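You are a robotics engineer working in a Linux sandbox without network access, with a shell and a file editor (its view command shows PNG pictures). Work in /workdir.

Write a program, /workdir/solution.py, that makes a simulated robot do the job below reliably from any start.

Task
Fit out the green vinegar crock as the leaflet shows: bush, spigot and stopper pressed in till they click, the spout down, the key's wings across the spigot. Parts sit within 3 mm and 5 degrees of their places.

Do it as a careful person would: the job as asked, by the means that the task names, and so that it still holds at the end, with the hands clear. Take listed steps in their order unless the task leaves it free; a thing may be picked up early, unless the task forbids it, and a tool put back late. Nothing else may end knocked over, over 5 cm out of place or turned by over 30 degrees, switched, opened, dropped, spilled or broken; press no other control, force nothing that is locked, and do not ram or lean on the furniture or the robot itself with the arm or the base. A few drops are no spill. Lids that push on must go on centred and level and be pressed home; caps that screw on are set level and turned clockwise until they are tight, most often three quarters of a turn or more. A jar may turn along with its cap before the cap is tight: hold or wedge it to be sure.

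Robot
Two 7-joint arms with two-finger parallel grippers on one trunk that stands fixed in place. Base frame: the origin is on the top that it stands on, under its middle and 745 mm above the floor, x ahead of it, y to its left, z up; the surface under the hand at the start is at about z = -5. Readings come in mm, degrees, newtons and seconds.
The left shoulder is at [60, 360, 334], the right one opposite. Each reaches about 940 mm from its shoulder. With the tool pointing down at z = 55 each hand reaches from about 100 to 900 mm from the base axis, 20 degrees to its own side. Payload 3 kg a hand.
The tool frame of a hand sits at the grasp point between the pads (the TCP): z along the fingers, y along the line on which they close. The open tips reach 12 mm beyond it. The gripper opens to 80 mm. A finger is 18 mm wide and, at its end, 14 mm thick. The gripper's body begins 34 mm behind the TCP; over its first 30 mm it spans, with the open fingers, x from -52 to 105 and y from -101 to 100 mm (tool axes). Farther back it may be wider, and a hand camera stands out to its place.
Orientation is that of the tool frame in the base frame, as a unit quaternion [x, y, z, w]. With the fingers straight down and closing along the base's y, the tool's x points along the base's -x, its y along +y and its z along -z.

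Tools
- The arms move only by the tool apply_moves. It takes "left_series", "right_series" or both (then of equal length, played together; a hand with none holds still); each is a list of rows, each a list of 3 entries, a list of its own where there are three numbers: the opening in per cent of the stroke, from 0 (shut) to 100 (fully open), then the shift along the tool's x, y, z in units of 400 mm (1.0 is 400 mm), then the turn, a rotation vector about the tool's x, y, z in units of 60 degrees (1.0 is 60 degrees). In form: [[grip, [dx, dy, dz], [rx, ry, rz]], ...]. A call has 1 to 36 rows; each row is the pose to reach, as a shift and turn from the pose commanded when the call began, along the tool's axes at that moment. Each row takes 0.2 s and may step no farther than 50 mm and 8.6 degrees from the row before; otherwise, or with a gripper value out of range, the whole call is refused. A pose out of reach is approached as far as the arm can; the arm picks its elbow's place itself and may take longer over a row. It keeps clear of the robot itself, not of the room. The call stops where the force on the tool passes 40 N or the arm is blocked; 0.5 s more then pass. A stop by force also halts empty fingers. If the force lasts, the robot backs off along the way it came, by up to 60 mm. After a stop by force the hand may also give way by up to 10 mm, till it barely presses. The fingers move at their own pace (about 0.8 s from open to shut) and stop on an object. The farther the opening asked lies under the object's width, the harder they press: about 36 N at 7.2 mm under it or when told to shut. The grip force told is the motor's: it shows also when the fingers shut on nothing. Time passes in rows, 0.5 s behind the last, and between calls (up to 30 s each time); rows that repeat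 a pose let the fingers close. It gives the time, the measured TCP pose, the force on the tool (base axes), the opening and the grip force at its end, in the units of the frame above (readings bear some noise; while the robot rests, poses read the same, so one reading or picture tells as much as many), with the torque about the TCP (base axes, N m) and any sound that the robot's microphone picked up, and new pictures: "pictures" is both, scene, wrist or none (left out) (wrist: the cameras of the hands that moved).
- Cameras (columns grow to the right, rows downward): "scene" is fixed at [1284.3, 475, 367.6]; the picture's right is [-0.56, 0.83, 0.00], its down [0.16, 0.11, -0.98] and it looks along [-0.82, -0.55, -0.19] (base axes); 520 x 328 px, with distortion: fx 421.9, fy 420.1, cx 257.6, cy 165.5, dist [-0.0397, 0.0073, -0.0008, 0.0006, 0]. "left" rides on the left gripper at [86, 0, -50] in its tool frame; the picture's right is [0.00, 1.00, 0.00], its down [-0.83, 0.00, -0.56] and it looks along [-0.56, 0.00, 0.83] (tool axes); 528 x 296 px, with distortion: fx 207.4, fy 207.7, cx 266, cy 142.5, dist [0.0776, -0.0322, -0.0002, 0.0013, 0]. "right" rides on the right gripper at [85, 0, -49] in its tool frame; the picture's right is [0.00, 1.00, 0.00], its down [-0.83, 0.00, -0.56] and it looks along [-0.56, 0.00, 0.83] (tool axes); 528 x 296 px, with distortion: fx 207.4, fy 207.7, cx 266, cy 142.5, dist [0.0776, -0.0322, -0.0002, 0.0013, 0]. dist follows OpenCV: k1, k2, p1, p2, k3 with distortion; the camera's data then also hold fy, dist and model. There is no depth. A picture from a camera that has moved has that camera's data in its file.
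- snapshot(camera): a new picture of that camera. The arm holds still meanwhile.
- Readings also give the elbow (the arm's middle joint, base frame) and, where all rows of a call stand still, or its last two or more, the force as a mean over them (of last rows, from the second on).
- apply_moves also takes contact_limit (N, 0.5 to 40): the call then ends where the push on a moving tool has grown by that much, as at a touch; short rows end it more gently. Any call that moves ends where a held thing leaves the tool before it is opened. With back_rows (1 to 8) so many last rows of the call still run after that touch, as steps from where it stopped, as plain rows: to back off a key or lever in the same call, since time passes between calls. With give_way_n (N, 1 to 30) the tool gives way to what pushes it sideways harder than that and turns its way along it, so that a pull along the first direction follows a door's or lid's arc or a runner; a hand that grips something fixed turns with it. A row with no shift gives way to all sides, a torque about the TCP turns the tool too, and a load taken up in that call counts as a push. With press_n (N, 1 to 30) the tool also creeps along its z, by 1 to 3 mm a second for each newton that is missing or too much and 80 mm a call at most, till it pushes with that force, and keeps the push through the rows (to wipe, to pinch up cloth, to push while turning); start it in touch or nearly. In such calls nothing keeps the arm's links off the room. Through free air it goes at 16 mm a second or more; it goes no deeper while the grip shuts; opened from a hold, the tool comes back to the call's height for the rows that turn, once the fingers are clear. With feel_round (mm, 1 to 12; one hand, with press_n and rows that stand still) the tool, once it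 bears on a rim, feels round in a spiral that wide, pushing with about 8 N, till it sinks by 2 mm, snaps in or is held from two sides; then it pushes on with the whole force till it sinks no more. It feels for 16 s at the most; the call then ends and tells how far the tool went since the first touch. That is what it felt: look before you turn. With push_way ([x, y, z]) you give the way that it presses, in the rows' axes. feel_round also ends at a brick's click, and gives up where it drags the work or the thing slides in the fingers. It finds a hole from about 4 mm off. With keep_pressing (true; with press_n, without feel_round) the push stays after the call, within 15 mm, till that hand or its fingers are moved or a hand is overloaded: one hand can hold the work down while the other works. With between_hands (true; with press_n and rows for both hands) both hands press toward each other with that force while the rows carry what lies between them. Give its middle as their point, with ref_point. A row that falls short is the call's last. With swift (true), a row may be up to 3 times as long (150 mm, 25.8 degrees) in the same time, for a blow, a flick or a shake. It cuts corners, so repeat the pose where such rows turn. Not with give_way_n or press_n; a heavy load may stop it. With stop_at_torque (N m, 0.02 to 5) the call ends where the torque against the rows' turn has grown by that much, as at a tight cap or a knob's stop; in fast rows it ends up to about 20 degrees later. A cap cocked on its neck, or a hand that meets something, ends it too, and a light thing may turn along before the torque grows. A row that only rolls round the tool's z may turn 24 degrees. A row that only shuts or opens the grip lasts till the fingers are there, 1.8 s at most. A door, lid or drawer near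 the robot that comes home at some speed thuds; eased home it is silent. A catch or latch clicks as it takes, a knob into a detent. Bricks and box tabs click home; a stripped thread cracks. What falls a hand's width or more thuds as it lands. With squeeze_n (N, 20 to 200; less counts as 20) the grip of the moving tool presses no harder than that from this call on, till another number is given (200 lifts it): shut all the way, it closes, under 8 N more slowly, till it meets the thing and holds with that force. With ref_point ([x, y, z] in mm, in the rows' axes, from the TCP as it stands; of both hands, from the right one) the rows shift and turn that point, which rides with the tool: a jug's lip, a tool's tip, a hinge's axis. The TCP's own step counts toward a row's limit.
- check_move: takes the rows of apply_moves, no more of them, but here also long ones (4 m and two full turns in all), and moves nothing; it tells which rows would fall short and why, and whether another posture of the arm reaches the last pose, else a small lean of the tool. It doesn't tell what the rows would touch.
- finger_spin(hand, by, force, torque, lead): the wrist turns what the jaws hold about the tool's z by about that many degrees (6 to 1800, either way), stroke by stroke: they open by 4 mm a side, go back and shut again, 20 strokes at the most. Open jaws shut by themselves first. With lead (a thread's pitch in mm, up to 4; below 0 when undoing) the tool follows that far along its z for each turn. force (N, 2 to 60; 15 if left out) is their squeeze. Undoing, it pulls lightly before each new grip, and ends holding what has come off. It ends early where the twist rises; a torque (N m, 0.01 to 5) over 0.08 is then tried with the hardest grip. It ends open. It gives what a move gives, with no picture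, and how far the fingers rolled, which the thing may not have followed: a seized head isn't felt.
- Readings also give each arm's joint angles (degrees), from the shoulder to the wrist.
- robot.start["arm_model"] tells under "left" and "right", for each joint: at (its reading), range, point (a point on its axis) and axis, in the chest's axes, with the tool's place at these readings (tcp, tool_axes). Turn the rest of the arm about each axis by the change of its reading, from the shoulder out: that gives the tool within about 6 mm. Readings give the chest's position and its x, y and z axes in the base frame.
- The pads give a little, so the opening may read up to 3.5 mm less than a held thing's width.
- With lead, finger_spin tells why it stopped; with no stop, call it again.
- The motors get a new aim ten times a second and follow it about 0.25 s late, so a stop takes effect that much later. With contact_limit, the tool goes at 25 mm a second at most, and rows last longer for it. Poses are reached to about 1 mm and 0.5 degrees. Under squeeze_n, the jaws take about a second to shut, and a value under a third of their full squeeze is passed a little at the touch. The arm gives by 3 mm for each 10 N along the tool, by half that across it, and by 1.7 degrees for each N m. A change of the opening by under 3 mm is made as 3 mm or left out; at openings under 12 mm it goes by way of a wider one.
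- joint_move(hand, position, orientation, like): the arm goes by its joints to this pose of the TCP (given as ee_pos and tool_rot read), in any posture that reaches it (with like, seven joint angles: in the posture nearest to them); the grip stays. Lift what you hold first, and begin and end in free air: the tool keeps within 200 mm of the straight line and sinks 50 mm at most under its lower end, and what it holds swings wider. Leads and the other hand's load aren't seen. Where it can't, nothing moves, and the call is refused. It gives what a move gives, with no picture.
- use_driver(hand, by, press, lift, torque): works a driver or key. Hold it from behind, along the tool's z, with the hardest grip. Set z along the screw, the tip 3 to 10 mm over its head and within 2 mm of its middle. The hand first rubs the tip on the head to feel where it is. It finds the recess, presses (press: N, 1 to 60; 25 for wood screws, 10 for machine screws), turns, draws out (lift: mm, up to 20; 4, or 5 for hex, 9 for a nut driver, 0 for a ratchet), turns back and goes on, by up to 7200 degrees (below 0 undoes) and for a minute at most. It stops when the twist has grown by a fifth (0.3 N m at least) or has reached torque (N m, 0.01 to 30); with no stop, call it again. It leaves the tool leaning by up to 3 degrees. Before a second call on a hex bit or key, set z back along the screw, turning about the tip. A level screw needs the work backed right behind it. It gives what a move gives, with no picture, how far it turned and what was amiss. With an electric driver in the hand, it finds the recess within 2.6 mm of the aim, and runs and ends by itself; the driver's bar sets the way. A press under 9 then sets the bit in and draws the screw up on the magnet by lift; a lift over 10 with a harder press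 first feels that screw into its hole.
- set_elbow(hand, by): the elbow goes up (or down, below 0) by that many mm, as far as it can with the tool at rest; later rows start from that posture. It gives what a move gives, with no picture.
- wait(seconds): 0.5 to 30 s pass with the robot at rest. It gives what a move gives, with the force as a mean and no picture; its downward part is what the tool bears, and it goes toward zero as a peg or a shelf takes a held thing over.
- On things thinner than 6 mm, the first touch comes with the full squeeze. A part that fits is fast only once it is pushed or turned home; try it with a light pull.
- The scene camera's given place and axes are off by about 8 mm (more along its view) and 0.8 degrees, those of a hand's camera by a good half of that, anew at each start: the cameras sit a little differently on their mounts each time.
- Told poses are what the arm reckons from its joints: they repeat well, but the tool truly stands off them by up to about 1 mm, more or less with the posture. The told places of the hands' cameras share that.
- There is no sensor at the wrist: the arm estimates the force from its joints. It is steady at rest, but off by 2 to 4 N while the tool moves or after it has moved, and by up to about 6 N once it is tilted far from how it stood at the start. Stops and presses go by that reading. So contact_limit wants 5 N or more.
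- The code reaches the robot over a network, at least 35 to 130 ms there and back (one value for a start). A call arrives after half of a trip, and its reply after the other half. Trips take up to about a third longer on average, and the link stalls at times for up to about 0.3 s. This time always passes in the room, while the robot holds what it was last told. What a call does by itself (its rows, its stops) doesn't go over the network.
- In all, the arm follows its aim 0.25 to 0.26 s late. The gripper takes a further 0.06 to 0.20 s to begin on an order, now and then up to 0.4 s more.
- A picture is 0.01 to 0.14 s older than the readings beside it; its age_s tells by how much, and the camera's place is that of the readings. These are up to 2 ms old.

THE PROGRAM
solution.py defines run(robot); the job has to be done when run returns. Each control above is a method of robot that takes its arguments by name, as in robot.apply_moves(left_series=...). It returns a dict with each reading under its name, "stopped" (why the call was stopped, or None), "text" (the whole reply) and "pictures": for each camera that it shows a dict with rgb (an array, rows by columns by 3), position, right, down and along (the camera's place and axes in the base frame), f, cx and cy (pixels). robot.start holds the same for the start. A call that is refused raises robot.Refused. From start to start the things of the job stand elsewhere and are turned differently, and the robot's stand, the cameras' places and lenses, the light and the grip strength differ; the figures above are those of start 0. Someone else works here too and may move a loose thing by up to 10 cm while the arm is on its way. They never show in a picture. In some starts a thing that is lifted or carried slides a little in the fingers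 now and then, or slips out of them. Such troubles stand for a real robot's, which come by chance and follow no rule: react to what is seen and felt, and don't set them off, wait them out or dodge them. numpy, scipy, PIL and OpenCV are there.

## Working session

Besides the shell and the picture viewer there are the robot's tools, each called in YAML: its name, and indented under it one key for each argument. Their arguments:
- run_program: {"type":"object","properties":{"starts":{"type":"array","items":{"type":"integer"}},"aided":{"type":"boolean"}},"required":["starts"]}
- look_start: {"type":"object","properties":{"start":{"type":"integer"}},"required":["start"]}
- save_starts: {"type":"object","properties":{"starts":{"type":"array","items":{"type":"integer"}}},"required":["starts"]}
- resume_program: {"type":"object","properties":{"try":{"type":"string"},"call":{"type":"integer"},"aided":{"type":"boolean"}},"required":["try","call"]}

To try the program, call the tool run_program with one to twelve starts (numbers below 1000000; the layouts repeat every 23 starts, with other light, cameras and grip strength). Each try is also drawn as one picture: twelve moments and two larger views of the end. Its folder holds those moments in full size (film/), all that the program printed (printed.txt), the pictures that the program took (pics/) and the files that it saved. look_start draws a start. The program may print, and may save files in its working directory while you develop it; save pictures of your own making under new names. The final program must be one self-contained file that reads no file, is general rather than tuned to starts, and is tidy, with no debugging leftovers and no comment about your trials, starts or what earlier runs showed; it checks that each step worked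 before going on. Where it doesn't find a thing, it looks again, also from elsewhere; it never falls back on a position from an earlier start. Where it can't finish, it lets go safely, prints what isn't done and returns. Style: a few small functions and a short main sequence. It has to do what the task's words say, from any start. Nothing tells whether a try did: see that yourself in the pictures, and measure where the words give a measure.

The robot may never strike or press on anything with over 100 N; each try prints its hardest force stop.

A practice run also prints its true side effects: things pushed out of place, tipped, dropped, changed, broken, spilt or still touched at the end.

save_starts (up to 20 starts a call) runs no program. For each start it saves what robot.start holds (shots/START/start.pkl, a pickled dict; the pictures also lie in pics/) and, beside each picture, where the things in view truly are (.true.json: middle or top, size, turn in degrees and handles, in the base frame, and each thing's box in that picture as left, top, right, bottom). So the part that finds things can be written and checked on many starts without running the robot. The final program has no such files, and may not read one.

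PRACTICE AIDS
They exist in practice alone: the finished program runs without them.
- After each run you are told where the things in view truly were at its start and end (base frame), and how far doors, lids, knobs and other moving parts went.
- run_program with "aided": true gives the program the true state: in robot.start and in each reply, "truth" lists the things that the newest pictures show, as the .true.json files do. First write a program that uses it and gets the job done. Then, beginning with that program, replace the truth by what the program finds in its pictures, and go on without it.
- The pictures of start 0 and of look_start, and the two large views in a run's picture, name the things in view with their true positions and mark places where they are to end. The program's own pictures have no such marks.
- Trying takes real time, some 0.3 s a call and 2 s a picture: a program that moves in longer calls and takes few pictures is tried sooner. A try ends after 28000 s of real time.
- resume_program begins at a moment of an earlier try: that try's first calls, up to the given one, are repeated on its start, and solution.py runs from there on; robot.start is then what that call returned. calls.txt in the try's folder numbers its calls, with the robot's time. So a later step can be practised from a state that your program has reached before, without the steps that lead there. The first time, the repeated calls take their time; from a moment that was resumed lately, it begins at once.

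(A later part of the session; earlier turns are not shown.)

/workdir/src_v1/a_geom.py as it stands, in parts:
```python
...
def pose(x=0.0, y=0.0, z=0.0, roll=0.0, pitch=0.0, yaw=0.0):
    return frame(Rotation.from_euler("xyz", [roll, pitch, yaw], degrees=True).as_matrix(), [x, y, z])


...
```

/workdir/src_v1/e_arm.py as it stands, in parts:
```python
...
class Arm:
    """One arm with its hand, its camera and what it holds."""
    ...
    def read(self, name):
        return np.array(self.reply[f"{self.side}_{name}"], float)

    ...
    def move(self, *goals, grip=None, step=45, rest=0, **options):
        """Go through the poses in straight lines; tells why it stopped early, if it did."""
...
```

```bash
cd /workdir && head -3 runs/052_start81/calls.txt | cut -c1-200; awk 'NR>=440 && NR<=580' runs/052_start81/calls.txt | cut -c1-120
```

```text
1 1.9 s apply_moves
2 3.7 s apply_moves
3 3.8 s snapshot
440 874.2 s snapshot
441 875.8 s apply_moves
442 875.8 s snapshot
443 876.8 s apply_moves
444 880.9 s apply_moves
445 881.9 s apply_moves
446 882.9 s apply_moves
447 885.2 s apply_moves
448 887.2 s apply_moves
449 903.9 s apply_moves
450 906.1 s apply_moves
451 906.4 s check_move
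452 911.0 s apply_moves
453 911.2 s check_move
454 916.5 s apply_moves
455 917.5 s apply_moves
456 918.7 s apply_moves
457 918.7 s snapshot
458 920.1 s apply_moves
459 920.2 s snapshot
460 921.2 s apply_moves
461 922.4 s check_move
462 927.0 s apply_moves
463 928.6 s apply_moves
464 931.2 s apply_moves
465 932.3 s apply_moves
466 933.9 s apply_moves
467 934.0 s check_move
468 938.6 s apply_moves
469 938.7 s check_move
470 942.7 s apply_moves
471 943.9 s apply_moves
472 943.9 s snapshot
473 945.6 s apply_moves
474 945.6 s snapshot
475 946.6 s apply_moves
476 960.6 s check_move
477 964.8 s apply_moves
478 966.0 s apply_moves
479 966.0 s snapshot
480 967.4 s apply_moves
481 967.5 s snapshot
482 968.5 s apply_moves
483 970.5 s apply_moves
484 970.6 s snapshot
485 973.9 s apply_moves
486 975.8 s apply_moves
487 975.9 s snapshot
488 978.1 s apply_moves
489 978.2 s check_move
490 982.0 s apply_moves
491 983.0 s apply_moves
492 984.1 s apply_moves
493 984.2 s snapshot
494 985.6 s apply_moves
495 985.6 s snapshot
496 986.6 s apply_moves
497 992.6 s check_move
498 996.8 s apply_moves
499 997.8 s apply_moves
500 1002.3 s apply_moves
501 1003.9 s apply_moves
502 1006.4 s apply_moves
503 1007.6 s apply_moves
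504 1009.0 s apply_moves
505 1009.1 s check_move
506 1012.9 s apply_moves
507 1013.9 s apply_moves
508 1016.0 s apply_moves
509 1017.6 s apply_moves
510 1017.7 s snapshot
511 1019.2 s apply_moves
512 1019.3 s snapshot
513 1021.1 s apply_moves
514 1021.1 s snapshot
515 1023.3 s snapshot
516 1025.5 s apply_moves
517 1027.2 s apply_moves
518 1027.3 s snapshot
519 1028.8 s apply_moves
520 1028.9 s snapshot
521 1030.5 s apply_moves
522 1030.8 s snapshot
523 1033.0 s snapshot
524 1042.2 s check_move
525 1045.6 s apply_moves
526 1045.6 s check_move
527 1049.1 s apply_moves
528 1050.1 s apply_moves
529 1052.7 s apply_moves
530 1054.4 s apply_moves
531 1054.5 s snapshot
532 1056.1 s apply_moves
533 1056.1 s snapshot
534 1057.5 s apply_moves
535 1057.5 s snapshot
536 1059.8 s snapshot
537 1062.4 s apply_moves
538 1064.2 s apply_moves
539 1064.2 s snapshot
540 1065.8 s apply_moves
541 1065.8 s snapshot
542 1067.4 s apply_moves
543 1067.5 s snapshot
544 1069.7 s snapshot
545 1079.0 s check_move
546 1082.8 s apply_moves
547 1082.8 s check_move
548 1086.6 s apply_moves
549 1088.8 s apply_moves
550 1089.7 s apply_moves
551 1091.7 s apply_moves
552 1091.7 s snapshot
553 1093.1 s apply_moves
554 1093.2 s snapshot
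555 1094.7 s apply_moves
556 1094.8 s snapshot
557 1097.0 s snapshot
558 1099.2 s apply_moves
559 1100.9 s apply_moves
560 1101.0 s snapshot
561 1102.6 s apply_moves
562 1102.6 s snapshot
563 1104.2 s apply_moves
564 1104.3 s snapshot
565 1106.4 s snapshot
566 1115.5 s check_move
567 1118.8 s apply_moves
568 1119.8 s apply_moves
569 1119.9 s check_move
570 1123.2 s apply_moves
571 1125.8 s apply_moves
572 1126.8 s apply_moves
573 1128.5 s apply_moves
574 1128.6 s snapshot
575 1130.2 s apply_moves
576 1130.2 s snapshot
577 1131.8 s apply_moves
578 1131.9 s snapshot
579 1134.1 s snapshot
580 1136.7 s apply_moves
```

```bash
cd /workdir && ls runs/052_start81/pics | grep png | tr '\n' ' '; cat mk.sh src/z_dbg.py src/y_truth.py; cat /tmp/exp2.py | head -60
```

```text
000_left.png 000_right.png 000_scene.png 003_left.png 006_left.png 008_left.png 009_left.png 013_right.png 015_right.png 018_right.png 019_right.png 029_left.png 040_right.png 042_right.png 048_right.png 055_right.png 057_right.png 061_right.png 064_right.png 073_left.png 078_right.png 080_right.png 096_left.png 100_right.png 103_right.png 129_right.png 131_right.png 153_right.png 155_right.png 158_right.png 161_right.png 169_left.png 191_left.png 193_left.png 199_left.png 201_left.png 210_right.png 212_right.png 218_right.png 220_right.png 226_right.png 228_right.png 231_right.png 235_right.png 249_right.png 252_right.png 258_right.png 260_right.png 263_right.png 266_right.png 275_left.png 279_right.png 281_right.png 311_right.png 313_right.png 328_left.png 330_left.png 333_left.png 337_left.png 342_left.png 344_left.png 371_right.png 373_right.png 376_right.png 383_left.png 417_right.png 419_right.png 434_left.png 436_left.png 440_left.png 443_left.png 449_left.png 451_left.png 465_left.png 467_left.png 472_left.png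 474_left.png 477_left.png 480_left.png 486_left.png 488_left.png 503_left.png 506_left.png 519_left.png 521_left.png 526_left.png 528_left.png 532_left.png 535_left.png 541_left.png 543_left.png 558_left.png 560_left.png 562_left.png 563_left.png 567_right.png 569_right.png 571_right.png 572_right.png 580_left.png 582_left.png 584_left.png 585_left.png 588_right.png 590_right.png 592_right.png 593_right.png 602_left.png 604_left.png 606_left.png 607_left.png 610_right.png 612_right.png 614_right.png 615_right.png 624_left.png 626_left.png 628_left.png 629_left.png 633_right.png 635_right.png 637_right.png 638_right.png 645_left.png 647_left.png 649_left.png 650_left.png 653_right.png 655_right.png 657_right.png 658_right.png 666_left.png 668_left.png 670_left.png 671_left.png 674_right.png 676_right.png 678_right.png 679_right.png 686_left.png 688_left.png 690_left.png 691_left.png 694_right.png 696_right.png 698_right.png 699_right.png #!/bin/bash
cd /workdir; cat src/a_geom.py src/b_models.py src/c_view.py src/d_find.py src/e_arm.py src/f_task.py src/y_truth.py "$@" src/z_dbg.py > solution.py; python3 -m py_compile solution.py

# ---- development harness (never part of the final program)
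import pickle as _pk, traceback as _tb, re as _re
class _Spy:
    def __init__(s, r): s.r=r; s.start=r.start; s.Refused=r.Refused; s.n=0; s.log=open('log.txt','w'); s.truth={}; s.see(r.start); s.last=r.start
    def see(s, rep):
        if rep.get('truth') or not hasattr(s,'fresh'): s.fresh=[t['name'].split()[-1] for t in rep.get('truth') or []]
        for t in rep.get('truth') or []:
            k=t['name'].split()[-1]; o=s.truth.get(k); s.truth[k]=t
            P={p.name:p for p in PARTS}.get(k)
            if o and k not in('flap','board','wall','bar') and norm(np.subtract(o['centre'],t['centre']))>4 and not (P and (P.at is None or P.started) and s.n>34):
                s.log.write(f"# MOVED {k} {o['centre']} -> {t['centre']} yaw {o.get('yaw')}->{t.get('yaw')} tilt {t.get('tilt')}\n")
    def __getattr__(s, name):
        f=getattr(s.r,name)
        def call(**k):
            rep=f(**k); s.n+=1; s.see(rep)
            side='left' if 'left_series' in k or 'left' in (k.get('hand'),k.get('camera')) else 'right'
            o={a:(np.round(b,2).tolist() if isinstance(b,list) else b) for a,b in k.items() if 'series' not in a}
            line=f'{s.n} {name} {side} {o}'
            if side+'_ee_pos' in rep:
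                s.last=rep
                line+=f" t={rep['t']} p={rep[side+'_ee_pos']} F={rep[side+'_wrist_force']} w={rep[side+'_gripper_width']}/{rep[side+'_gripper_force']} q={np.round(rep[side+'_joint angles']).astype(int).tolist()}"
            extra=[l for l in rep['text'].split('\n') if not _re.match(r't:|left_|right_|chest|taken|\w+ joints allow',l)]
            s.log.write(line+' '+' | '.join(extra)+'\n'); s.log.flush()
            if name=='snapshot':
                _pk.dump(dict(pic=rep['pictures'][k['camera']],truth=rep.get('truth'),side=side,state=dict(at={t.name:t.at for t in (BOARD,CROCK,*PARTS)},started=[p.name for p in PARTS if p.started],fitted=[p.name for p in PARTS if p.fitted],mount=_arms[side].mount,hold=_arms[side].hold,load=_arms[side].load and _arms[side].load.name),last={a:b for a,b in s.last.items() if a not in('pictures','truth')}),open(f'{side[0]}_{s.n:03d}.pkl','wb'))
            return rep
        return call
def note(*a):
    _spy.log.write('# '+' '.join(str(np.round(x,2)) if isinstance(x,(np.ndarray,float,np.floating)) else str(x) for x in a)+'\n'); _spy.log.flush()
_run=run
_arms={}; _init=Arm.__init__
def _init2(s,r,side): _init(s,r,side); _arms[side]=s
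Arm.__init__=_init2
def run(robot):
    global _spy
    _spy=_Spy(robot)
    np.set_printoptions(suppress=True,linewidth=200)
    try: _run(_spy)
    except Exception as e: print(' < '.join(f'{f.name}:{f.lineno}' for f in _tb.extract_tb(e.__traceback__)[:0:-1]), repr(e)[:300])


def true_pose(name,t,z0=None):
    c=t['centre']
    if name=='crock': return pose(*c[:2],t['foot_top_z'][0],yaw=t['yaw']-90)@pose(-8.5)
    if name=='board': return pose(*c[:2],t['foot_top_z'][0]+12,yaw=t['yaw']-90)
    if name=='bush': return pose(*c,yaw=t['yaw']-90)@pose(1,pitch=90)
    if name=='spigot': return pose(*c,yaw=t['yaw']-90)@pose(-20.5,0,3.4,pitch=90)
    return pose(*c[:2],t['foot_top_z'][0],yaw=t['yaw']-90 if name=='key' else 0)
def check(thing,label,*more,at=None,look=None):
    if look is not None and _spy.truth: look.look()
    at=thing.at if at is None else at
    if at is None: return note('CHECK',label,thing.name,'none')
    if thing.name not in _spy.fresh: return note('CHECK',label,thing.name,'at',at[:3,3],*more)
    t=_spy.truth[thing.name]; mid={'crock':[8.2,0,105],'bush':[0,0,-1],'spigot':[3.4,0,20.5],'key':[0,0,22],'grate':[0,0,26],'lid':[0,0,20],'cup':[0,0,32],'stopper':[0,0,18.5]}[thing.name]
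    e=apply(at,mid)-t['centre']; yaw=heading(at[:3,2] if thing.name in('bush','spigot') else at[:3,0])
    note('CHECK',label,thing.name,'err',e.round(1),*(['yaw',round((yaw-t['yaw']+180)%180-90,1)] if thing.name in('crock','bush','spigot','key') else []),'tilt',t['tilt'],*more)

def run(robot):
    arms = left, right = Arm(robot, "left"), Arm(robot, "right")
    left.other, right.other = right, left
    arm = min(arms, key=lambda a: a.tool[2,3]); arm.grip = 0
    def tr(label):
        r = robot.snapshot(camera=arm.side)
        print(label, [(t['centre'], t.get('yaw'), t.get('tilt')) for t in r['truth'] if 'grate' in t['name']], arm.read('ee_pos'), arm.read('wrist_force'), arm.read('wrist_torque'), arm.read('gripper_width'))
    tr('start')
    arm.move(grip=28.8, rest=4); tr('open')
    for i in range(2):
        arm.move(grip=0, rest=4); tr('shut')
        arm.move(grip=28.8, rest=4); tr('open')
    arm.move(grip=19, rest=4); tr('19')
    here=arm.tool
    arm.move(here@pose(yaw=20), rest=2); tr('yaw')
    arm.move(grip=28.8, rest=4); tr('open')
    arm.move(grip=19, rest=4); tr('19')
    arm.move(arm.tool@pose(pitch=8), rest=2); tr('pitch')
    arm.move(grip=28.8, rest=4); tr('open')
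    arm.move(grip=40, rest=4); tr('open40')
    for i in range(3):
        arm.move(rest=30); tr('wait')
```

```bash
cd /workdir && awk 'NR>=340 && NR<=442' runs/052_start81/calls.txt | awk '{printf "%s:%s:%s ", $1,$2,substr($4,1,5)}'; python3 - <<'E'
from PIL import Image, ImageDraw
n="371_right 373_right 376_right 383_left 417_right 419_right 434_left 436_left 440_left 443_left 449_left 451_left 465_left 467_left 472_left 474_left 477_left 480_left".split()
W=Image.new('RGB',(528*3,296*6))
for i,k in enumerate(n):
    im=Image.open(f'runs/052_start81/pics/{k}.png').convert('RGB'); ImageDraw.Draw(im).text((4,4),k,fill='yellow'); W.paste(im,(528*(i%3),296*(i//3)))
W.save('/tmp/m81.png')
E
```

```text
340:715.5:apply 341:715.6:snaps 342:719.5:apply 343:721.5:apply 344:722.4:apply 345:723.6:apply 346:724.8:apply 347:726.0:apply 348:727.1:apply 349:728.3:apply 350:729.5:apply 351:730.6:apply 352:731.8:apply 353:733.0:apply 354:734.1:apply 355:735.3:apply 356:736.5:apply 357:737.6:apply 358:738.8:apply 359:739.9:apply 360:741.1:apply 361:742.2:apply 362:743.4:apply 363:744.6:apply 364:745.8:apply 365:746.9:apply 366:748.1:apply 367:749.2:apply 368:750.4:apply 369:752.4:apply 370:755.5:apply 371:756.7:apply 372:758.1:apply 373:759.2:apply 374:759.3:snaps 375:760.7:apply 376:760.8:snaps 377:761.7:apply 378:762.9:apply 379:764.1:apply 380:764.2:check 381:772.0:apply 382:773.5:apply 383:776.1:apply 384:777.3:apply 385:778.8:apply 386:786.5:check 387:793.8:apply 388:794.8:apply 389:796.0:apply 390:796.1:snaps 391:797.4:apply 392:797.5:snaps 393:798.5:apply 394:800.4:apply 395:801.3:apply 396:801.4:snaps 397:804.8:apply 398:806.7:apply 399:806.8:snaps 400:808.8:apply 401:809.8:apply 402:810.0:check 403:813.7:apply 404:814.9:apply 405:815.0:snaps 406:816.3:apply 407:816.4:snaps 408:817.5:apply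 409:820.7:apply 410:826.3:apply 411:827.5:apply 412:828.6:apply 413:829.8:apply 414:830.9:apply 415:832.9:apply 416:836.1:apply 417:837.2:apply 418:838.8:apply 419:840.0:apply 420:840.0:snaps 421:841.4:apply 422:841.5:snaps 423:842.5:apply 424:849.4:check 425:853.0:apply 426:854.2:apply 427:854.2:snaps 428:855.6:apply 429:855.7:snaps 430:856.7:apply 431:858.7:apply 432:858.7:snaps 433:862.2:apply 434:864.1:apply 435:864.2:snaps 436:866.6:apply 437:866.8:check 438:873.0:apply 439:874.1:apply 440:874.2:snaps 441:875.8:apply 442:875.8:snaps 
```

View /tmp/m81.png

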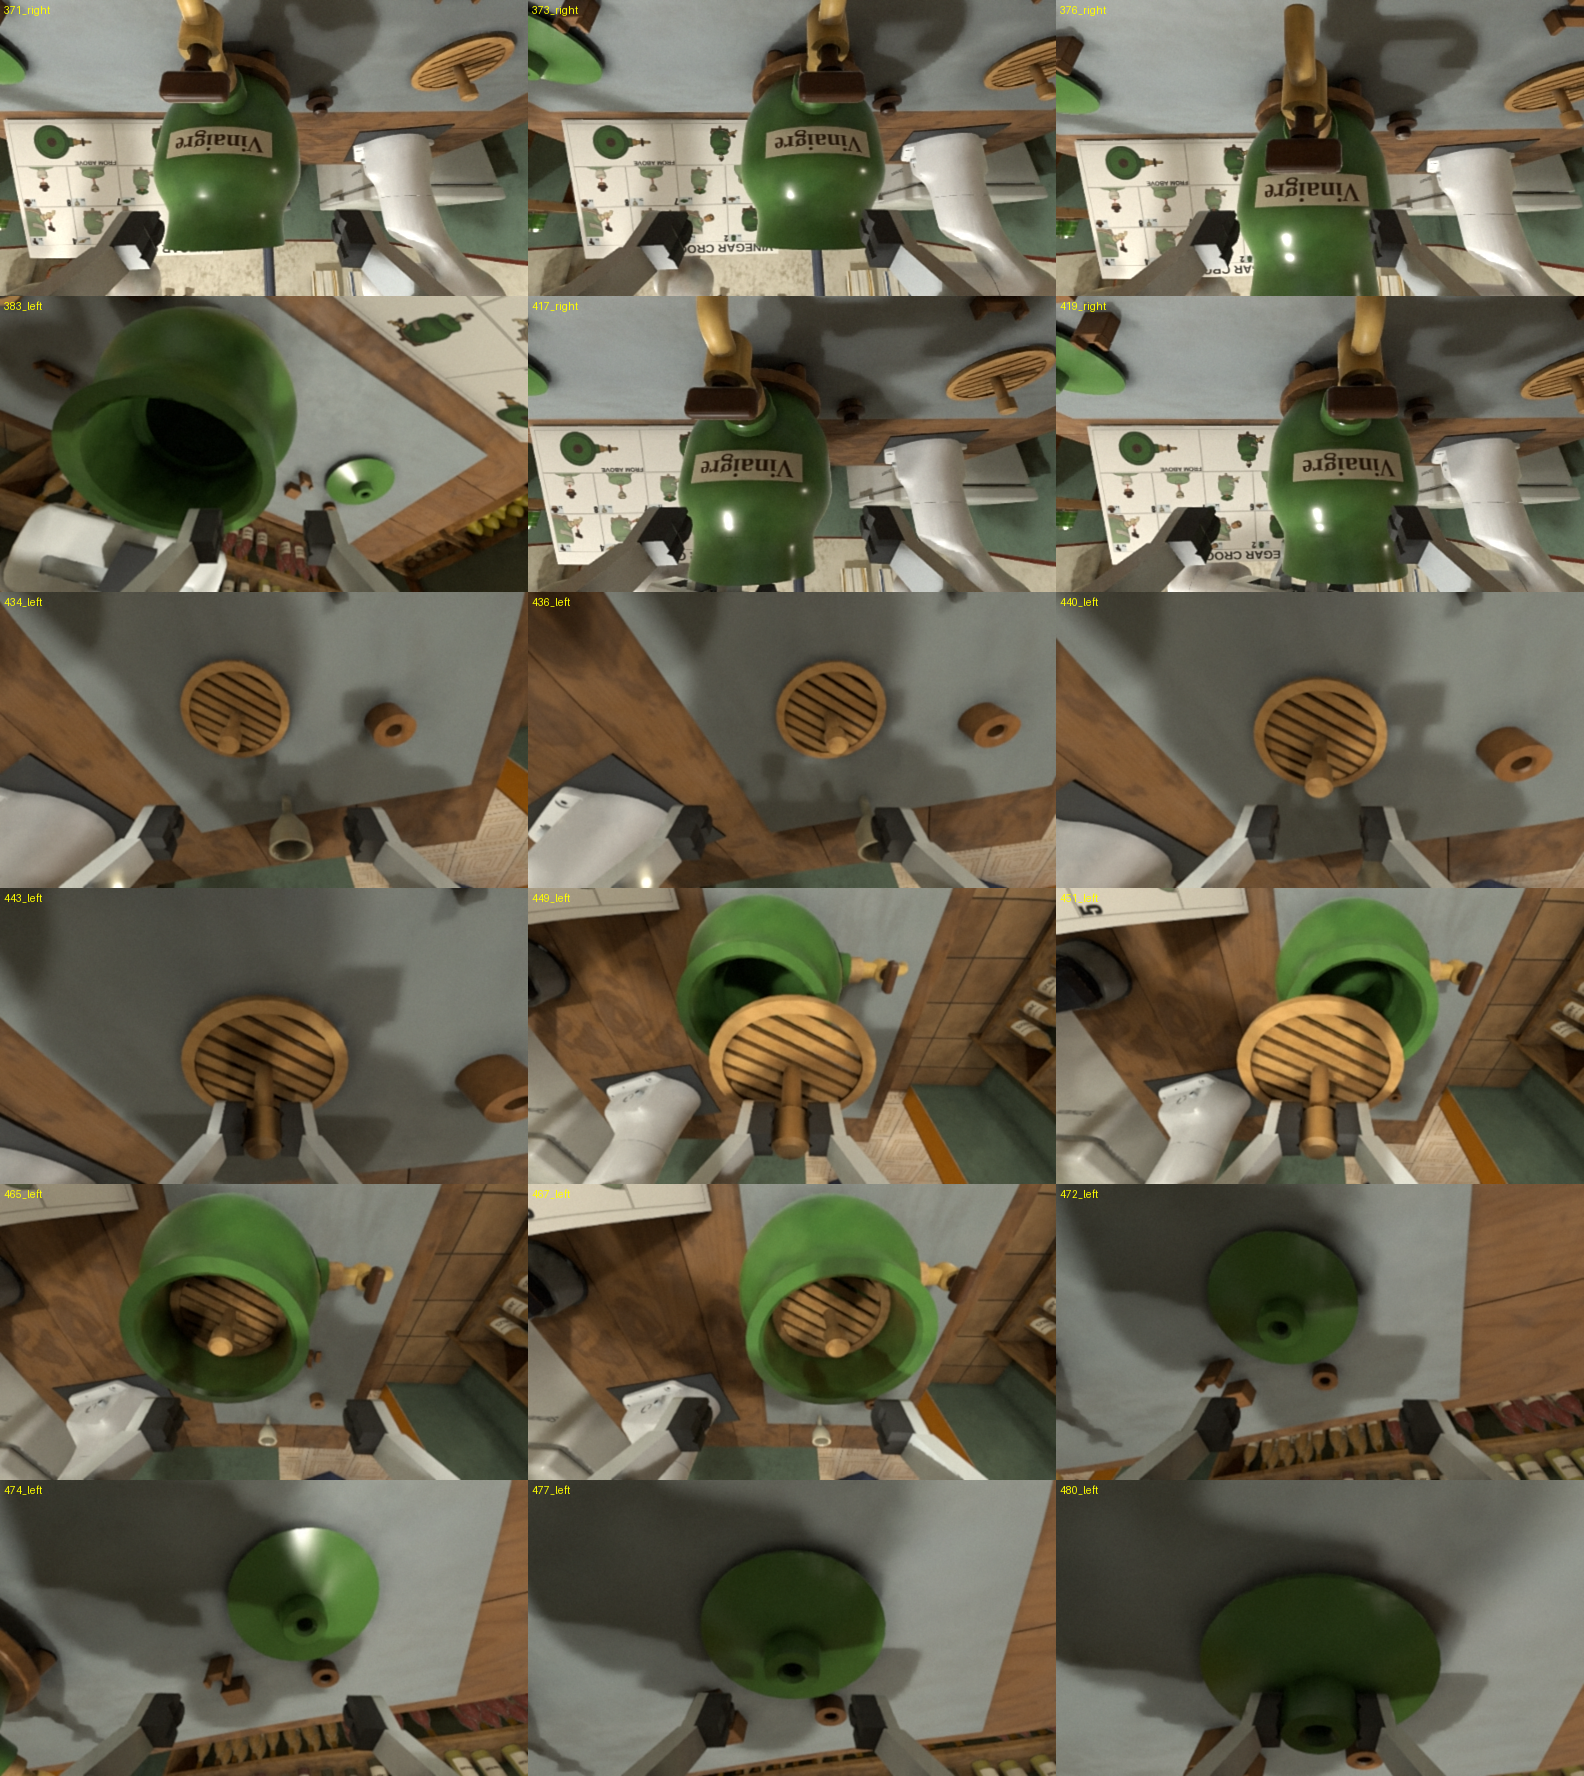

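```bash
cd /workdir && python3 - <<'E'
from PIL import Image, ImageDraw
n="486_left 488_left 503_left 506_left 519_left 521_left 526_left 528_left 532_left 535_left 541_left 543_left 558_left 560_left 562_left".split()
W=Image.new('RGB',(528*3,296*5))
for i,k in enumerate(n):
    im=Image.open(f'runs/052_start81/pics/{k}.png').convert('RGB'); ImageDraw.Draw(im).text((4,4),k,fill='yellow'); W.paste(im,(528*(i%3),296*(i//3)))
W.save('/tmp/m81.png')
E
```

```text
(no output)
```

View /tmp/m81.png

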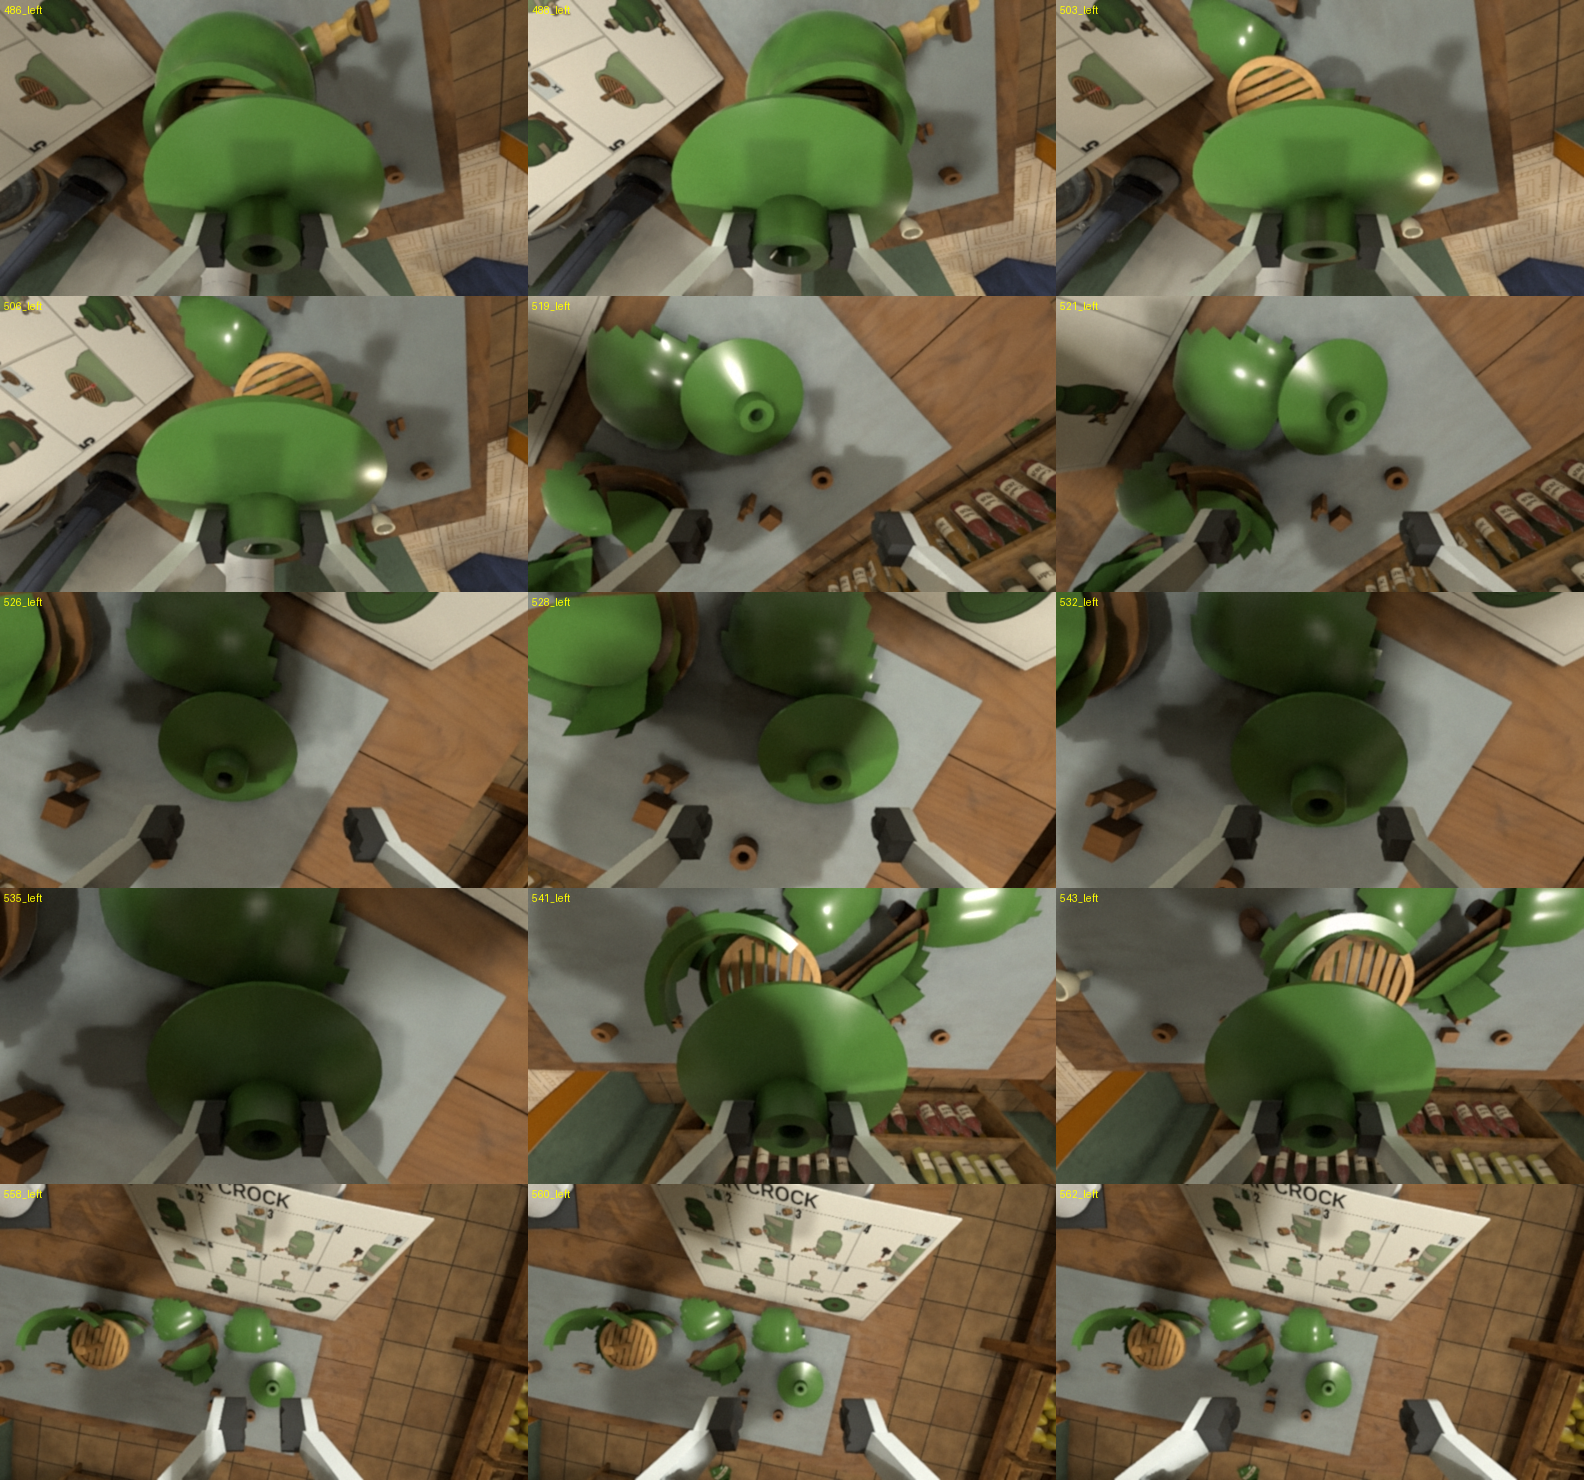

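```bash
cd /workdir && cat > /tmp/exp3.py <<'E'

def run(robot):
    arms = left, right = Arm(robot, "left"), Arm(robot, "right")
    left.other, right.other = right, left
    arm = left; arm.grip = 0
    print(robot.start['text'][:1500])
    def tr(label):
        r = robot.snapshot(camera='scene'); r2 = robot.snapshot(camera=arm.side)
        print(label, [(t['name'][-6:], t['centre'], t.get('yaw'), t.get('tilt')) for t in r['truth'] if 'crock' in t['name'] or 'lid' in t['name']], arm.read('ee_pos'), arm.read('wrist_force'), arm.read('wrist_torque'), arm.read('gripper_width'))
    tr('start')
    for i in range(5):
        arm.move(pose(z=3)@arm.tool, step=2, rest=2); tr('up')
E
cat src/a_geom.py src/b_models.py src/c_view.py src/d_find.py src/e_arm.py src/f_task.py /tmp/exp3.py > solution.py
```

```text
(no output)
```

resume_program:
  try: "052_start81"
  call: 449
  aided: true

```text
start 81: the program ran to its end; ended at 912 s after 17 calls; force stops 1, the hardest at 162 N; side effects: crock bush on the floor; crock spigot on the floor; crock key on the floor; crock broken; crock lid is still touched; picture: runs/053_start81/film.png
truly, at the start (base frame, mm): spigot key middle [703.0, 177.0, 31.0], turned -99.0 degrees; round wooden grate middle [387.0, -326.0, 35.0], turned 119.0 degrees; stoneware lid middle [543.0, 241.0, 29.0], turned -104.0 degrees; filling cup middle [374.0, -453.0, 41.0], turned -17.0 degrees; cork bush middle [505.0, -266.0, 31.0], turned 78.0 degrees; boxwood spigot middle [599.0, 133.0, 38.0], turned 78.0 degrees; knobbed stopper middle [356.0, -159.0, 28.0], turned -39.0 degrees
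truly, at the end (base frame, mm): round wooden grate middle [413.0, -34.0, 181.0], turned 163.0 degrees; stoneware lid middle [425.0, -41.0, 251.0], turned 148.0 degrees; filling cup middle [374.0, -454.0, 41.0], turned -17.0 degrees; cork bush middle [1085.0, -378.0, -726.0], turned 72.0 degrees; boxwood spigot middle [1118.0, -395.0, -728.0], turned 78.0 degrees; knobbed stopper middle [356.0, -160.0, 28.0], turned -39.0 degrees; crock parts board middle [491.0, -60.0, 20.0], turned 78.0 degrees; leaflet middle [242.0, 263.0, 130.0], turned 78.0 degrees
truly, parts that move: brown carton left bottom flap turns from 90 (shut) to 0 (open) degrees: 0 at the start, 0 to 0 on the way, 0 at the end; brown carton front bottom flap turns from 90 (shut) to 0 (open) degrees: 0 at the start, 0 to 0 on the way, 0 at the end; brown carton back bottom flap turns from 90 (shut) to 0 (open) degrees: 0 at the start, 0 to 0 on the way, 0 at the end
t: 903.9
left_ee_pos: [425.8, -41.6, 255.0]
left_tool_rot: [0.914, 0.407, -0.009, -0.001]
left_wrist_force: [0.0, 0.1, 5.4]
left_mean force: [0.54, -0.18, 5.86]
left_wrist_torque: [0.12, 0.18, 0.08]
left_gripper_width: 34.8
left_gripper_force: 28.7
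left_joint angles: [-17.1, 11.1, 66.0, 124.5, -11.7, 51.9, -76.1]
left_elbow: [172.1, 315.9, 637.9]
right_ee_pos: [440.2, -576.4, 429.6]
right_tool_rot: [0.001, 1.0, -0.002, 0.002]
right_wrist_force: [1.2, -0.1, 0.2]
right_mean force: [1.09, -0.24, 0.24]
right_wrist_torque: [-0.08, 0.19, 0.13]
right_gripper_width: 80.0
right_gripper_force: 0.0
right_joint angles: [-25.7, -22.3, -3.4, 127.6, -1.4, 74.5, -28.3]
right_elbow: [18.1, -345.0, 657.8]
left joints allow a turn about the tool's z of: [160.0, -200.0]
the left tool went since the first touch: [3.4, 3.6, -0.9]
chest position: [-0.0, -0.0, 334.1]
chest axes: [[1.0, 0.0, 0.0001], [0.0, 1.0, 0.0], [-0.0001, 0.0, 1.0]]
stops so far: 1, the hardest at 162 N
start [('re lid', [425.0, -42.0, 239.0], 148.0, 11), (' board', [491.0, -60.0, 20.0], 78.0, 0)] [425.8 -41.6 255. ] [0.  0.1 5.4] [0.12 0.18 0.08] 34.8
up [('re lid', [425.0, -41.0, 240.0], 148.0, 10), (' board', [491.0, -60.0, 20.0], 78.0, 0)] [425.9 -40.6 255.6] [ 0.3 -0.9 -0.2] [ 0.15 -0.05  0.1 ] 34.8
up [('re lid', [425.0, -42.0, 242.0], 148.0, 10), (' board', [491.0, -60.0, 20.0], 78.0, 0)] [426.  -41.3 257.9] [ 0.3 -0.7 -2.6] [ 0.09 -0.03  0.06] 34.8
up [('re lid', [425.0, -42.0, 245.0], 148.0, 10), (' board', [491.0, -60.0, 20.0], 78.0, 0)] [425.9 -41.  260.9] [ 0.3 -0.4 -2.8] [0.08 0.01 0.04] 34.8
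up [('re lid', [425.0, -41.0, 248.0], 148.0, 10), (' board', [491.0, -60.0, 20.0], 78.0, 0)] [425.9 -41.  264.1] [-0.9 -0.3 -3. ] [ 0.03 -0.09  0.04] 34.8
up [('re lid', [425.0, -41.0, 251.0], 148.0, 10), (' board', [491.0, -60.0, 20.0], 78.0, 0)] [425.6 -40.8 267.1] [-0.5  1.1 -2.3] [-0.12 -0.12 -0.03] 34.8
```

```bash
cd /workdir && cat > /tmp/exp3.py <<'E'

def run(robot):
    arms = left, right = Arm(robot, "left"), Arm(robot, "right")
    left.other, right.other = right, left
    arm = left; arm.grip = 0
    print(' | '.join(l for l in robot.start['text'].splitlines() if not l.startswith(('right','chest'))))
    def tr(label):
        r = robot.snapshot(camera='scene'); r2 = robot.snapshot(camera=arm.side)
        print(label, [(t['name'][-6:], t['centre'], t.get('yaw'), t.get('tilt')) for t in r['truth']+r2['truth'] if 'crock' in t['name'][-6:] or 'lid' in t['name'] or 'grate' in t['name']])
    tr('start')
E
cat src/a_geom.py src/b_models.py src/c_view.py src/d_find.py src/e_arm.py src/f_task.py /tmp/exp3.py > solution.py
```

```text
(no output)
```

resume_program:
  try: "052_start81"
  call: 448
  aided: true

```text
start 81: the program ran to its end; ended at 887 s after 2 calls; force stops 1, the hardest at 162 N; side effects: crock bush on the floor; crock spigot on the floor; crock key on the floor; crock broken; crock lid is still touched; picture: runs/054_start81/film.png
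truly, at the start (base frame, mm): spigot key middle [703.0, 177.0, 31.0], turned -99.0 degrees; round wooden grate middle [387.0, -326.0, 35.0], turned 119.0 degrees; stoneware lid middle [543.0, 241.0, 29.0], turned -104.0 degrees; filling cup middle [374.0, -453.0, 41.0], turned -17.0 degrees; cork bush middle [505.0, -266.0, 31.0], turned 78.0 degrees; boxwood spigot middle [599.0, 133.0, 38.0], turned 78.0 degrees; knobbed stopper middle [356.0, -159.0, 28.0], turned -39.0 degrees
truly, at the end (base frame, mm): round wooden grate middle [418.0, -35.0, 181.0], turned 160.0 degrees; stoneware lid middle [422.0, -46.0, 240.0], turned 148.0 degrees; filling cup middle [374.0, -454.0, 41.0], turned -17.0 degrees; cork bush middle [1085.0, -378.0, -726.0], turned 72.0 degrees; boxwood spigot middle [1118.0, -395.0, -728.0], turned 78.0 degrees; knobbed stopper middle [356.0, -160.0, 28.0], turned -39.0 degrees; crock parts board middle [491.0, -60.0, 20.0], turned 78.0 degrees; leaflet middle [242.0, 263.0, 130.0], turned 78.0 degrees
truly, parts that move: brown carton left bottom flap turns from 90 (shut) to 0 (open) degrees: 0 at the start, 0 to 0 on the way, 0 at the end; brown carton front bottom flap turns from 90 (shut) to 0 (open) degrees: 0 at the start, 0 to 0 on the way, 0 at the end; brown carton back bottom flap turns from 90 (shut) to 0 (open) degrees: 0 at the start, 0 to 0 on the way, 0 at the end
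t: 887.2 | left_ee_pos: [422.9, -45.6, 255.6] | left_tool_rot: [0.911, 0.411, -0.007, 0.001] | left_wrist_force: [0.5, -0.1, 5.4] | left_mean force: [-28.39, 15.52, 34.76] | left_wrist_torque: [0.13, 0.05, 0.03] | left_gripper_width: 35.2 | left_gripper_force: 28.7 | left_joint angles: [-17.1, 11.3, 66.6, 124.5, -12.2, 51.7, -74.7] | left_elbow: [172.1, 314.9, 636.9] | left joints allow a turn about the tool's z of: [160.0, -200.0] | heard: crash, thud, thud, thud, thud | stops so far: 1, the hardest at 162 N | stopped in row 3 (left hand): the force on the tool passed its limit at 162 N (the readings are from after the stop); the commanded pose is now the measured one
start [(' grate', [418.0, -36.0, 181.0], 160.0, 4), ('re lid', [422.0, -46.0, 240.0], 148.0, 9), (' grate', [418.0, -36.0, 181.0], 160.0, 4), ('re lid', [422.0, -46.0, 240.0], 148.0, 9)]
```

resume_program:
  try: "052_start81"
  call: 447
  aided: true

```text
start 81: the program ran to its end; ended at 885 s after 2 calls; force stops 0; side effects: crock lid is still touched; picture: runs/055_start81/film.png
truly, at the start (base frame, mm): spigot key middle [703.0, 177.0, 31.0], turned -99.0 degrees; round wooden grate middle [387.0, -326.0, 35.0], turned 119.0 degrees; stoneware lid middle [543.0, 241.0, 29.0], turned -104.0 degrees; filling cup middle [374.0, -453.0, 41.0], turned -17.0 degrees; cork bush middle [505.0, -266.0, 31.0], turned 78.0 degrees; boxwood spigot middle [599.0, 133.0, 38.0], turned 78.0 degrees; knobbed stopper middle [356.0, -159.0, 28.0], turned -39.0 degrees
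truly, at the end (base frame, mm): spigot key middle [563.0, -75.0, 103.0], turned -100.0 degrees; stoneware lid middle [423.0, -46.0, 230.0], turned 154.0 degrees; filling cup middle [374.0, -454.0, 41.0], turned -17.0 degrees; cork bush middle [518.0, -66.0, 89.0], turned 78.0 degrees; boxwood spigot middle [555.0, -74.0, 86.0], turned 78.0 degrees; knobbed stopper middle [356.0, -160.0, 28.0], turned -39.0 degrees; stoneware crock middle [432.0, -47.0, 114.0], turned 78.0 degrees; crock parts board middle [491.0, -60.0, 20.0], turned 78.0 degrees; leaflet middle [243.0, 262.0, 130.0], turned 78.0 degrees
truly, parts that move: brown carton left bottom flap turns from 90 (shut) to 0 (open) degrees: 0 at the start, 0 to 0 on the way, 0 at the end; brown carton front bottom flap turns from 90 (shut) to 0 (open) degrees: 0 at the start, 0 to 0 on the way, 0 at the end; brown carton back bottom flap turns from 90 (shut) to 0 (open) degrees: 0 at the start, 0 to 0 on the way, 0 at the end
t: 885.2 | left_ee_pos: [423.4, -45.8, 245.8] | left_tool_rot: [0.911, 0.412, -0.005, 0.001] | left_wrist_force: [0.1, -0.6, -1.4] | left_wrist_torque: [0.11, -0.04, 0.09] | left_gripper_width: 34.4 | left_gripper_force: 29.3 | left_joint angles: [-15.9, 12.8, 65.4, 124.9, -14.3, 50.5, -73.2] | left_elbow: [180.0, 316.0, 634.9] | left joints allow a turn about the tool's z of: [160.0, -200.0] | stopped in row 8 (left hand): the force on the tool changed by as much as was asked; the commanded pose now lies on the row's line, as far along as the tool got
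start [('re lid', [423.0, -46.0, 230.0], 154.0, 0), (' crock', [432.0, -47.0, 114.0], 78.0, 90), ('re lid', [423.0, -46.0, 230.0], 154.0, 0), (' crock', [432.0, -47.0, 114.0], 78.0, 90)]
```

```bash
cd /workdir && cat > /tmp/exp3.py <<'E'

def run(robot):
    arms = left, right = Arm(robot, "left"), Arm(robot, "right")
    left.other, right.other = right, left
    arm = left; arm.grip = 0
    def say(): print(' | '.join(l for l in arm.reply['text'].splitlines() if not l.startswith(('right','chest','left_joint','left_elbow','left joints','left_tool'))))
    def tr(label):
        r = robot.snapshot(camera='scene')
        print(label, [(t['name'][-6:], t['centre'], t.get('yaw'), t.get('tilt')) for t in r['truth'] if 'crock' in t['name'][-6:] or 'lid' in t['name'] or 'grate' in t['name']])
    for i in range(5):
        arm.move(pose(z=-1.4)@arm.tool, rest=2); say()
        if arm.reply['stopped']: break
    tr('end')
E
cat src/a_geom.py src/b_models.py src/c_view.py src/d_find.py src/e_arm.py src/f_task.py /tmp/exp3.py > solution.py
```

```text
(no output)
```

resume_program:
  try: "052_start81"
  call: 447
  aided: true

```text
start 81: the program ran to its end; ended at 887 s after 2 calls; force stops 1, the hardest at 162 N; side effects: crock bush on the floor; crock spigot on the floor; crock key on the floor; crock broken; crock lid is still touched; picture: runs/056_start81/film.png
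truly, at the start (base frame, mm): spigot key middle [703.0, 177.0, 31.0], turned -99.0 degrees; round wooden grate middle [387.0, -326.0, 35.0], turned 119.0 degrees; stoneware lid middle [543.0, 241.0, 29.0], turned -104.0 degrees; filling cup middle [374.0, -453.0, 41.0], turned -17.0 degrees; cork bush middle [505.0, -266.0, 31.0], turned 78.0 degrees; boxwood spigot middle [599.0, 133.0, 38.0], turned 78.0 degrees; knobbed stopper middle [356.0, -159.0, 28.0], turned -39.0 degrees
truly, at the end (base frame, mm): spigot key middle [1132.0, -382.0, -725.0], turned -151.0 degrees; round wooden grate middle [418.0, -36.0, 181.0], turned 160.0 degrees; stoneware lid middle [422.0, -46.0, 240.0], turned 148.0 degrees; filling cup middle [374.0, -454.0, 41.0], turned -17.0 degrees; cork bush middle [1085.0, -378.0, -726.0], turned 72.0 degrees; boxwood spigot middle [1118.0, -395.0, -728.0], turned 78.0 degrees; knobbed stopper middle [356.0, -160.0, 28.0], turned -39.0 degrees; crock parts board middle [491.0, -60.0, 20.0], turned 78.0 degrees; leaflet middle [242.0, 263.0, 130.0], turned 78.0 degrees
t: 887.2 | left_ee_pos: [422.9, -45.7, 255.6] | left_wrist_force: [0.5, -0.1, 5.4] | left_mean force: [-28.39, 15.52, 34.76] | left_wrist_torque: [0.13, 0.05, 0.03] | left_gripper_width: 35.2 | left_gripper_force: 29.0 | heard: crash, thud, thud, thud, thud | stops so far: 1, the hardest at 162 N | stopped in row 3 (left hand): the force on the tool passed its limit at 162 N (the readings are from after the stop); the commanded pose is now the measured one
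end [(' grate', [418.0, -36.0, 181.0], 160.0, 4), ('re lid', [422.0, -46.0, 240.0], 148.0, 9)]
```

```bash
cd /workdir && cat > /tmp/exp3.py <<'E'

def run(robot):
    arms = left, right = Arm(robot, "left"), Arm(robot, "right")
    left.other, right.other = right, left
    arm = left; arm.grip = 0
    def say(): print(' | '.join(l for l in arm.reply['text'].splitlines() if not l.startswith(('right','chest','left_joint','left_elbow','left joints','left_tool'))))
    def tr(label):
        r = robot.snapshot(camera='scene')
        print(label, [(t['name'][-6:], t['centre'], t.get('yaw'), t.get('tilt')) for t in r['truth'] if 'crock' in t['name'][-6:] or 'lid' in t['name'] or 'grate' in t['name']])
    for i in range(4):
        arm.reply=robot.wait(seconds=1); say()
    tr('waited')
    for i in range(8):
        arm.move(pose(z=-0.7)@arm.tool, rest=2); say()
        if arm.reply['stopped']: break
    tr('end')
E
cat src/a_geom.py src/b_models.py src/c_view.py src/d_find.py src/e_arm.py src/f_task.py /tmp/exp3.py > solution.py
```

```text
(no output)
```

resume_program:
  try: "052_start81"
  call: 447
  aided: true

```text
start 81: the program ran to its end; ended at 901 s after 14 calls; force stops 0; side effects: crock lid is still touched; picture: runs/057_start81/film.png
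truly, at the start (base frame, mm): spigot key middle [703.0, 177.0, 31.0], turned -99.0 degrees; round wooden grate middle [387.0, -326.0, 35.0], turned 119.0 degrees; stoneware lid middle [543.0, 241.0, 29.0], turned -104.0 degrees; filling cup middle [374.0, -453.0, 41.0], turned -17.0 degrees; cork bush middle [505.0, -266.0, 31.0], turned 78.0 degrees; boxwood spigot middle [599.0, 133.0, 38.0], turned 78.0 degrees; knobbed stopper middle [356.0, -159.0, 28.0], turned -39.0 degrees
truly, at the end (base frame, mm): spigot key middle [563.0, -75.0, 103.0], turned -100.0 degrees; stoneware lid middle [423.0, -46.0, 230.0], turned 154.0 degrees; filling cup middle [374.0, -454.0, 41.0], turned -17.0 degrees; cork bush middle [518.0, -66.0, 89.0], turned 78.0 degrees; boxwood spigot middle [555.0, -74.0, 86.0], turned 78.0 degrees; knobbed stopper middle [356.0, -160.0, 28.0], turned -39.0 degrees; stoneware crock middle [432.0, -47.0, 114.0], turned 78.0 degrees; crock parts board middle [491.0, -60.0, 20.0], turned 78.0 degrees; leaflet middle [243.0, 262.0, 130.0], turned 78.0 degrees
 | left_mean force: [0.12, -0.6, -1.39] | left_wrist_torque: [0.12, -0.03, 0.09] | left_gripper_width: 34.4 | left_gripper_force: 28.8
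t: 889.9 | left_ee_pos: [423.5, -45.8, 245.9] | left_wrist_force: [0.1, -0.6, -1.4] | left_mean force: [0.1, -0.57, -1.4] | left_wrist_torque: [0.1, -0.01, 0.09] | left_gripper_width: 34.4 | left_gripper_force: 28.7
t: 891.5 | left_ee_pos: [423.5, -45.8, 245.9] | left_wrist_force: [0.1, -0.5, -1.4] | left_mean force: [0.11, -0.57, -1.38] | left_wrist_torque: [0.1, -0.03, 0.09] | left_gripper_width: 34.4 | left_gripper_force: 28.9
waited [('re lid', [423.0, -46.0, 230.0], 154.0, 0), (' crock', [432.0, -47.0, 114.0], 78.0, 90)]
t: 892.7 | left_ee_pos: [423.5, -45.8, 245.7] | left_wrist_force: [0.1, -0.7, -0.2] | left_mean force: [-0.08, -0.2, 0.19] | left_wrist_torque: [0.02, -0.08, 0.07] | left_gripper_width: 34.4 | left_gripper_force: 29.0
t: 893.9 | left_ee_pos: [423.5, -45.8, 245.7] | left_wrist_force: [-1.3, 1.2, 3.8] | left_mean force: [-1.45, 1.16, 3.87] | left_wrist_torque: [-0.03, -0.02, 0.02] | left_gripper_width: 34.4 | left_gripper_force: 28.8
t: 895.0 | left_ee_pos: [423.5, -45.8, 245.7] | left_wrist_force: [-1.2, 1.1, 4.0] | left_mean force: [-1.41, 1.1, 4.03] | left_wrist_torque: [0.05, -0.05, 0.05] | left_gripper_width: 34.4 | left_gripper_force: 29.1
t: 896.2 | left_ee_pos: [423.5, -45.8, 245.7] | left_wrist_force: [-2.2, 2.1, 6.8] | left_mean force: [-2.21, 2.15, 6.84] | left_wrist_torque: [0.08, -0.03, 0.05] | left_gripper_width: 34.4 | left_gripper_force: 28.6
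t: 897.4 | left_ee_pos: [423.5, -45.9, 245.7] | left_wrist_force: [-3.0, 3.2, 9.5] | left_mean force: [-2.97, 3.22, 9.68] | left_wrist_torque: [0.08, -0.05, 0.07] | left_gripper_width: 34.4 | left_gripper_force: 28.9
t: 898.5 | left_ee_pos: [423.5, -45.9, 245.7] | left_wrist_force: [-2.9, 3.2, 9.6] | left_mean force: [-2.91, 3.12, 9.57] | left_wrist_torque: [0.11, 0.0, 0.05] | left_gripper_width: 34.4 | left_gripper_force: 28.9
t: 899.7 | left_ee_pos: [423.6, -45.9, 245.7] | left_wrist_force: [-3.7, 4.1, 12.6] | left_mean force: [-3.68, 4.17, 12.38] | left_wrist_torque: [0.13, -0.02, 0.05] | left_gripper_width: 34.4 | left_gripper_force: 29.1
t: 900.8 | left_ee_pos: [423.6, -45.9, 245.7] | left_wrist_force: [-4.4, 5.2, 15.2] | left_mean force: [-4.43, 5.26, 15.23] | left_wrist_torque: [0.11, 0.02, 0.02] | left_gripper_width: 34.4 | left_gripper_force: 29.3
end [('re lid', [423.0, -46.0, 230.0], 154.0, 0), (' crock', [432.0, -47.0, 114.0], 78.0, 90)]
```

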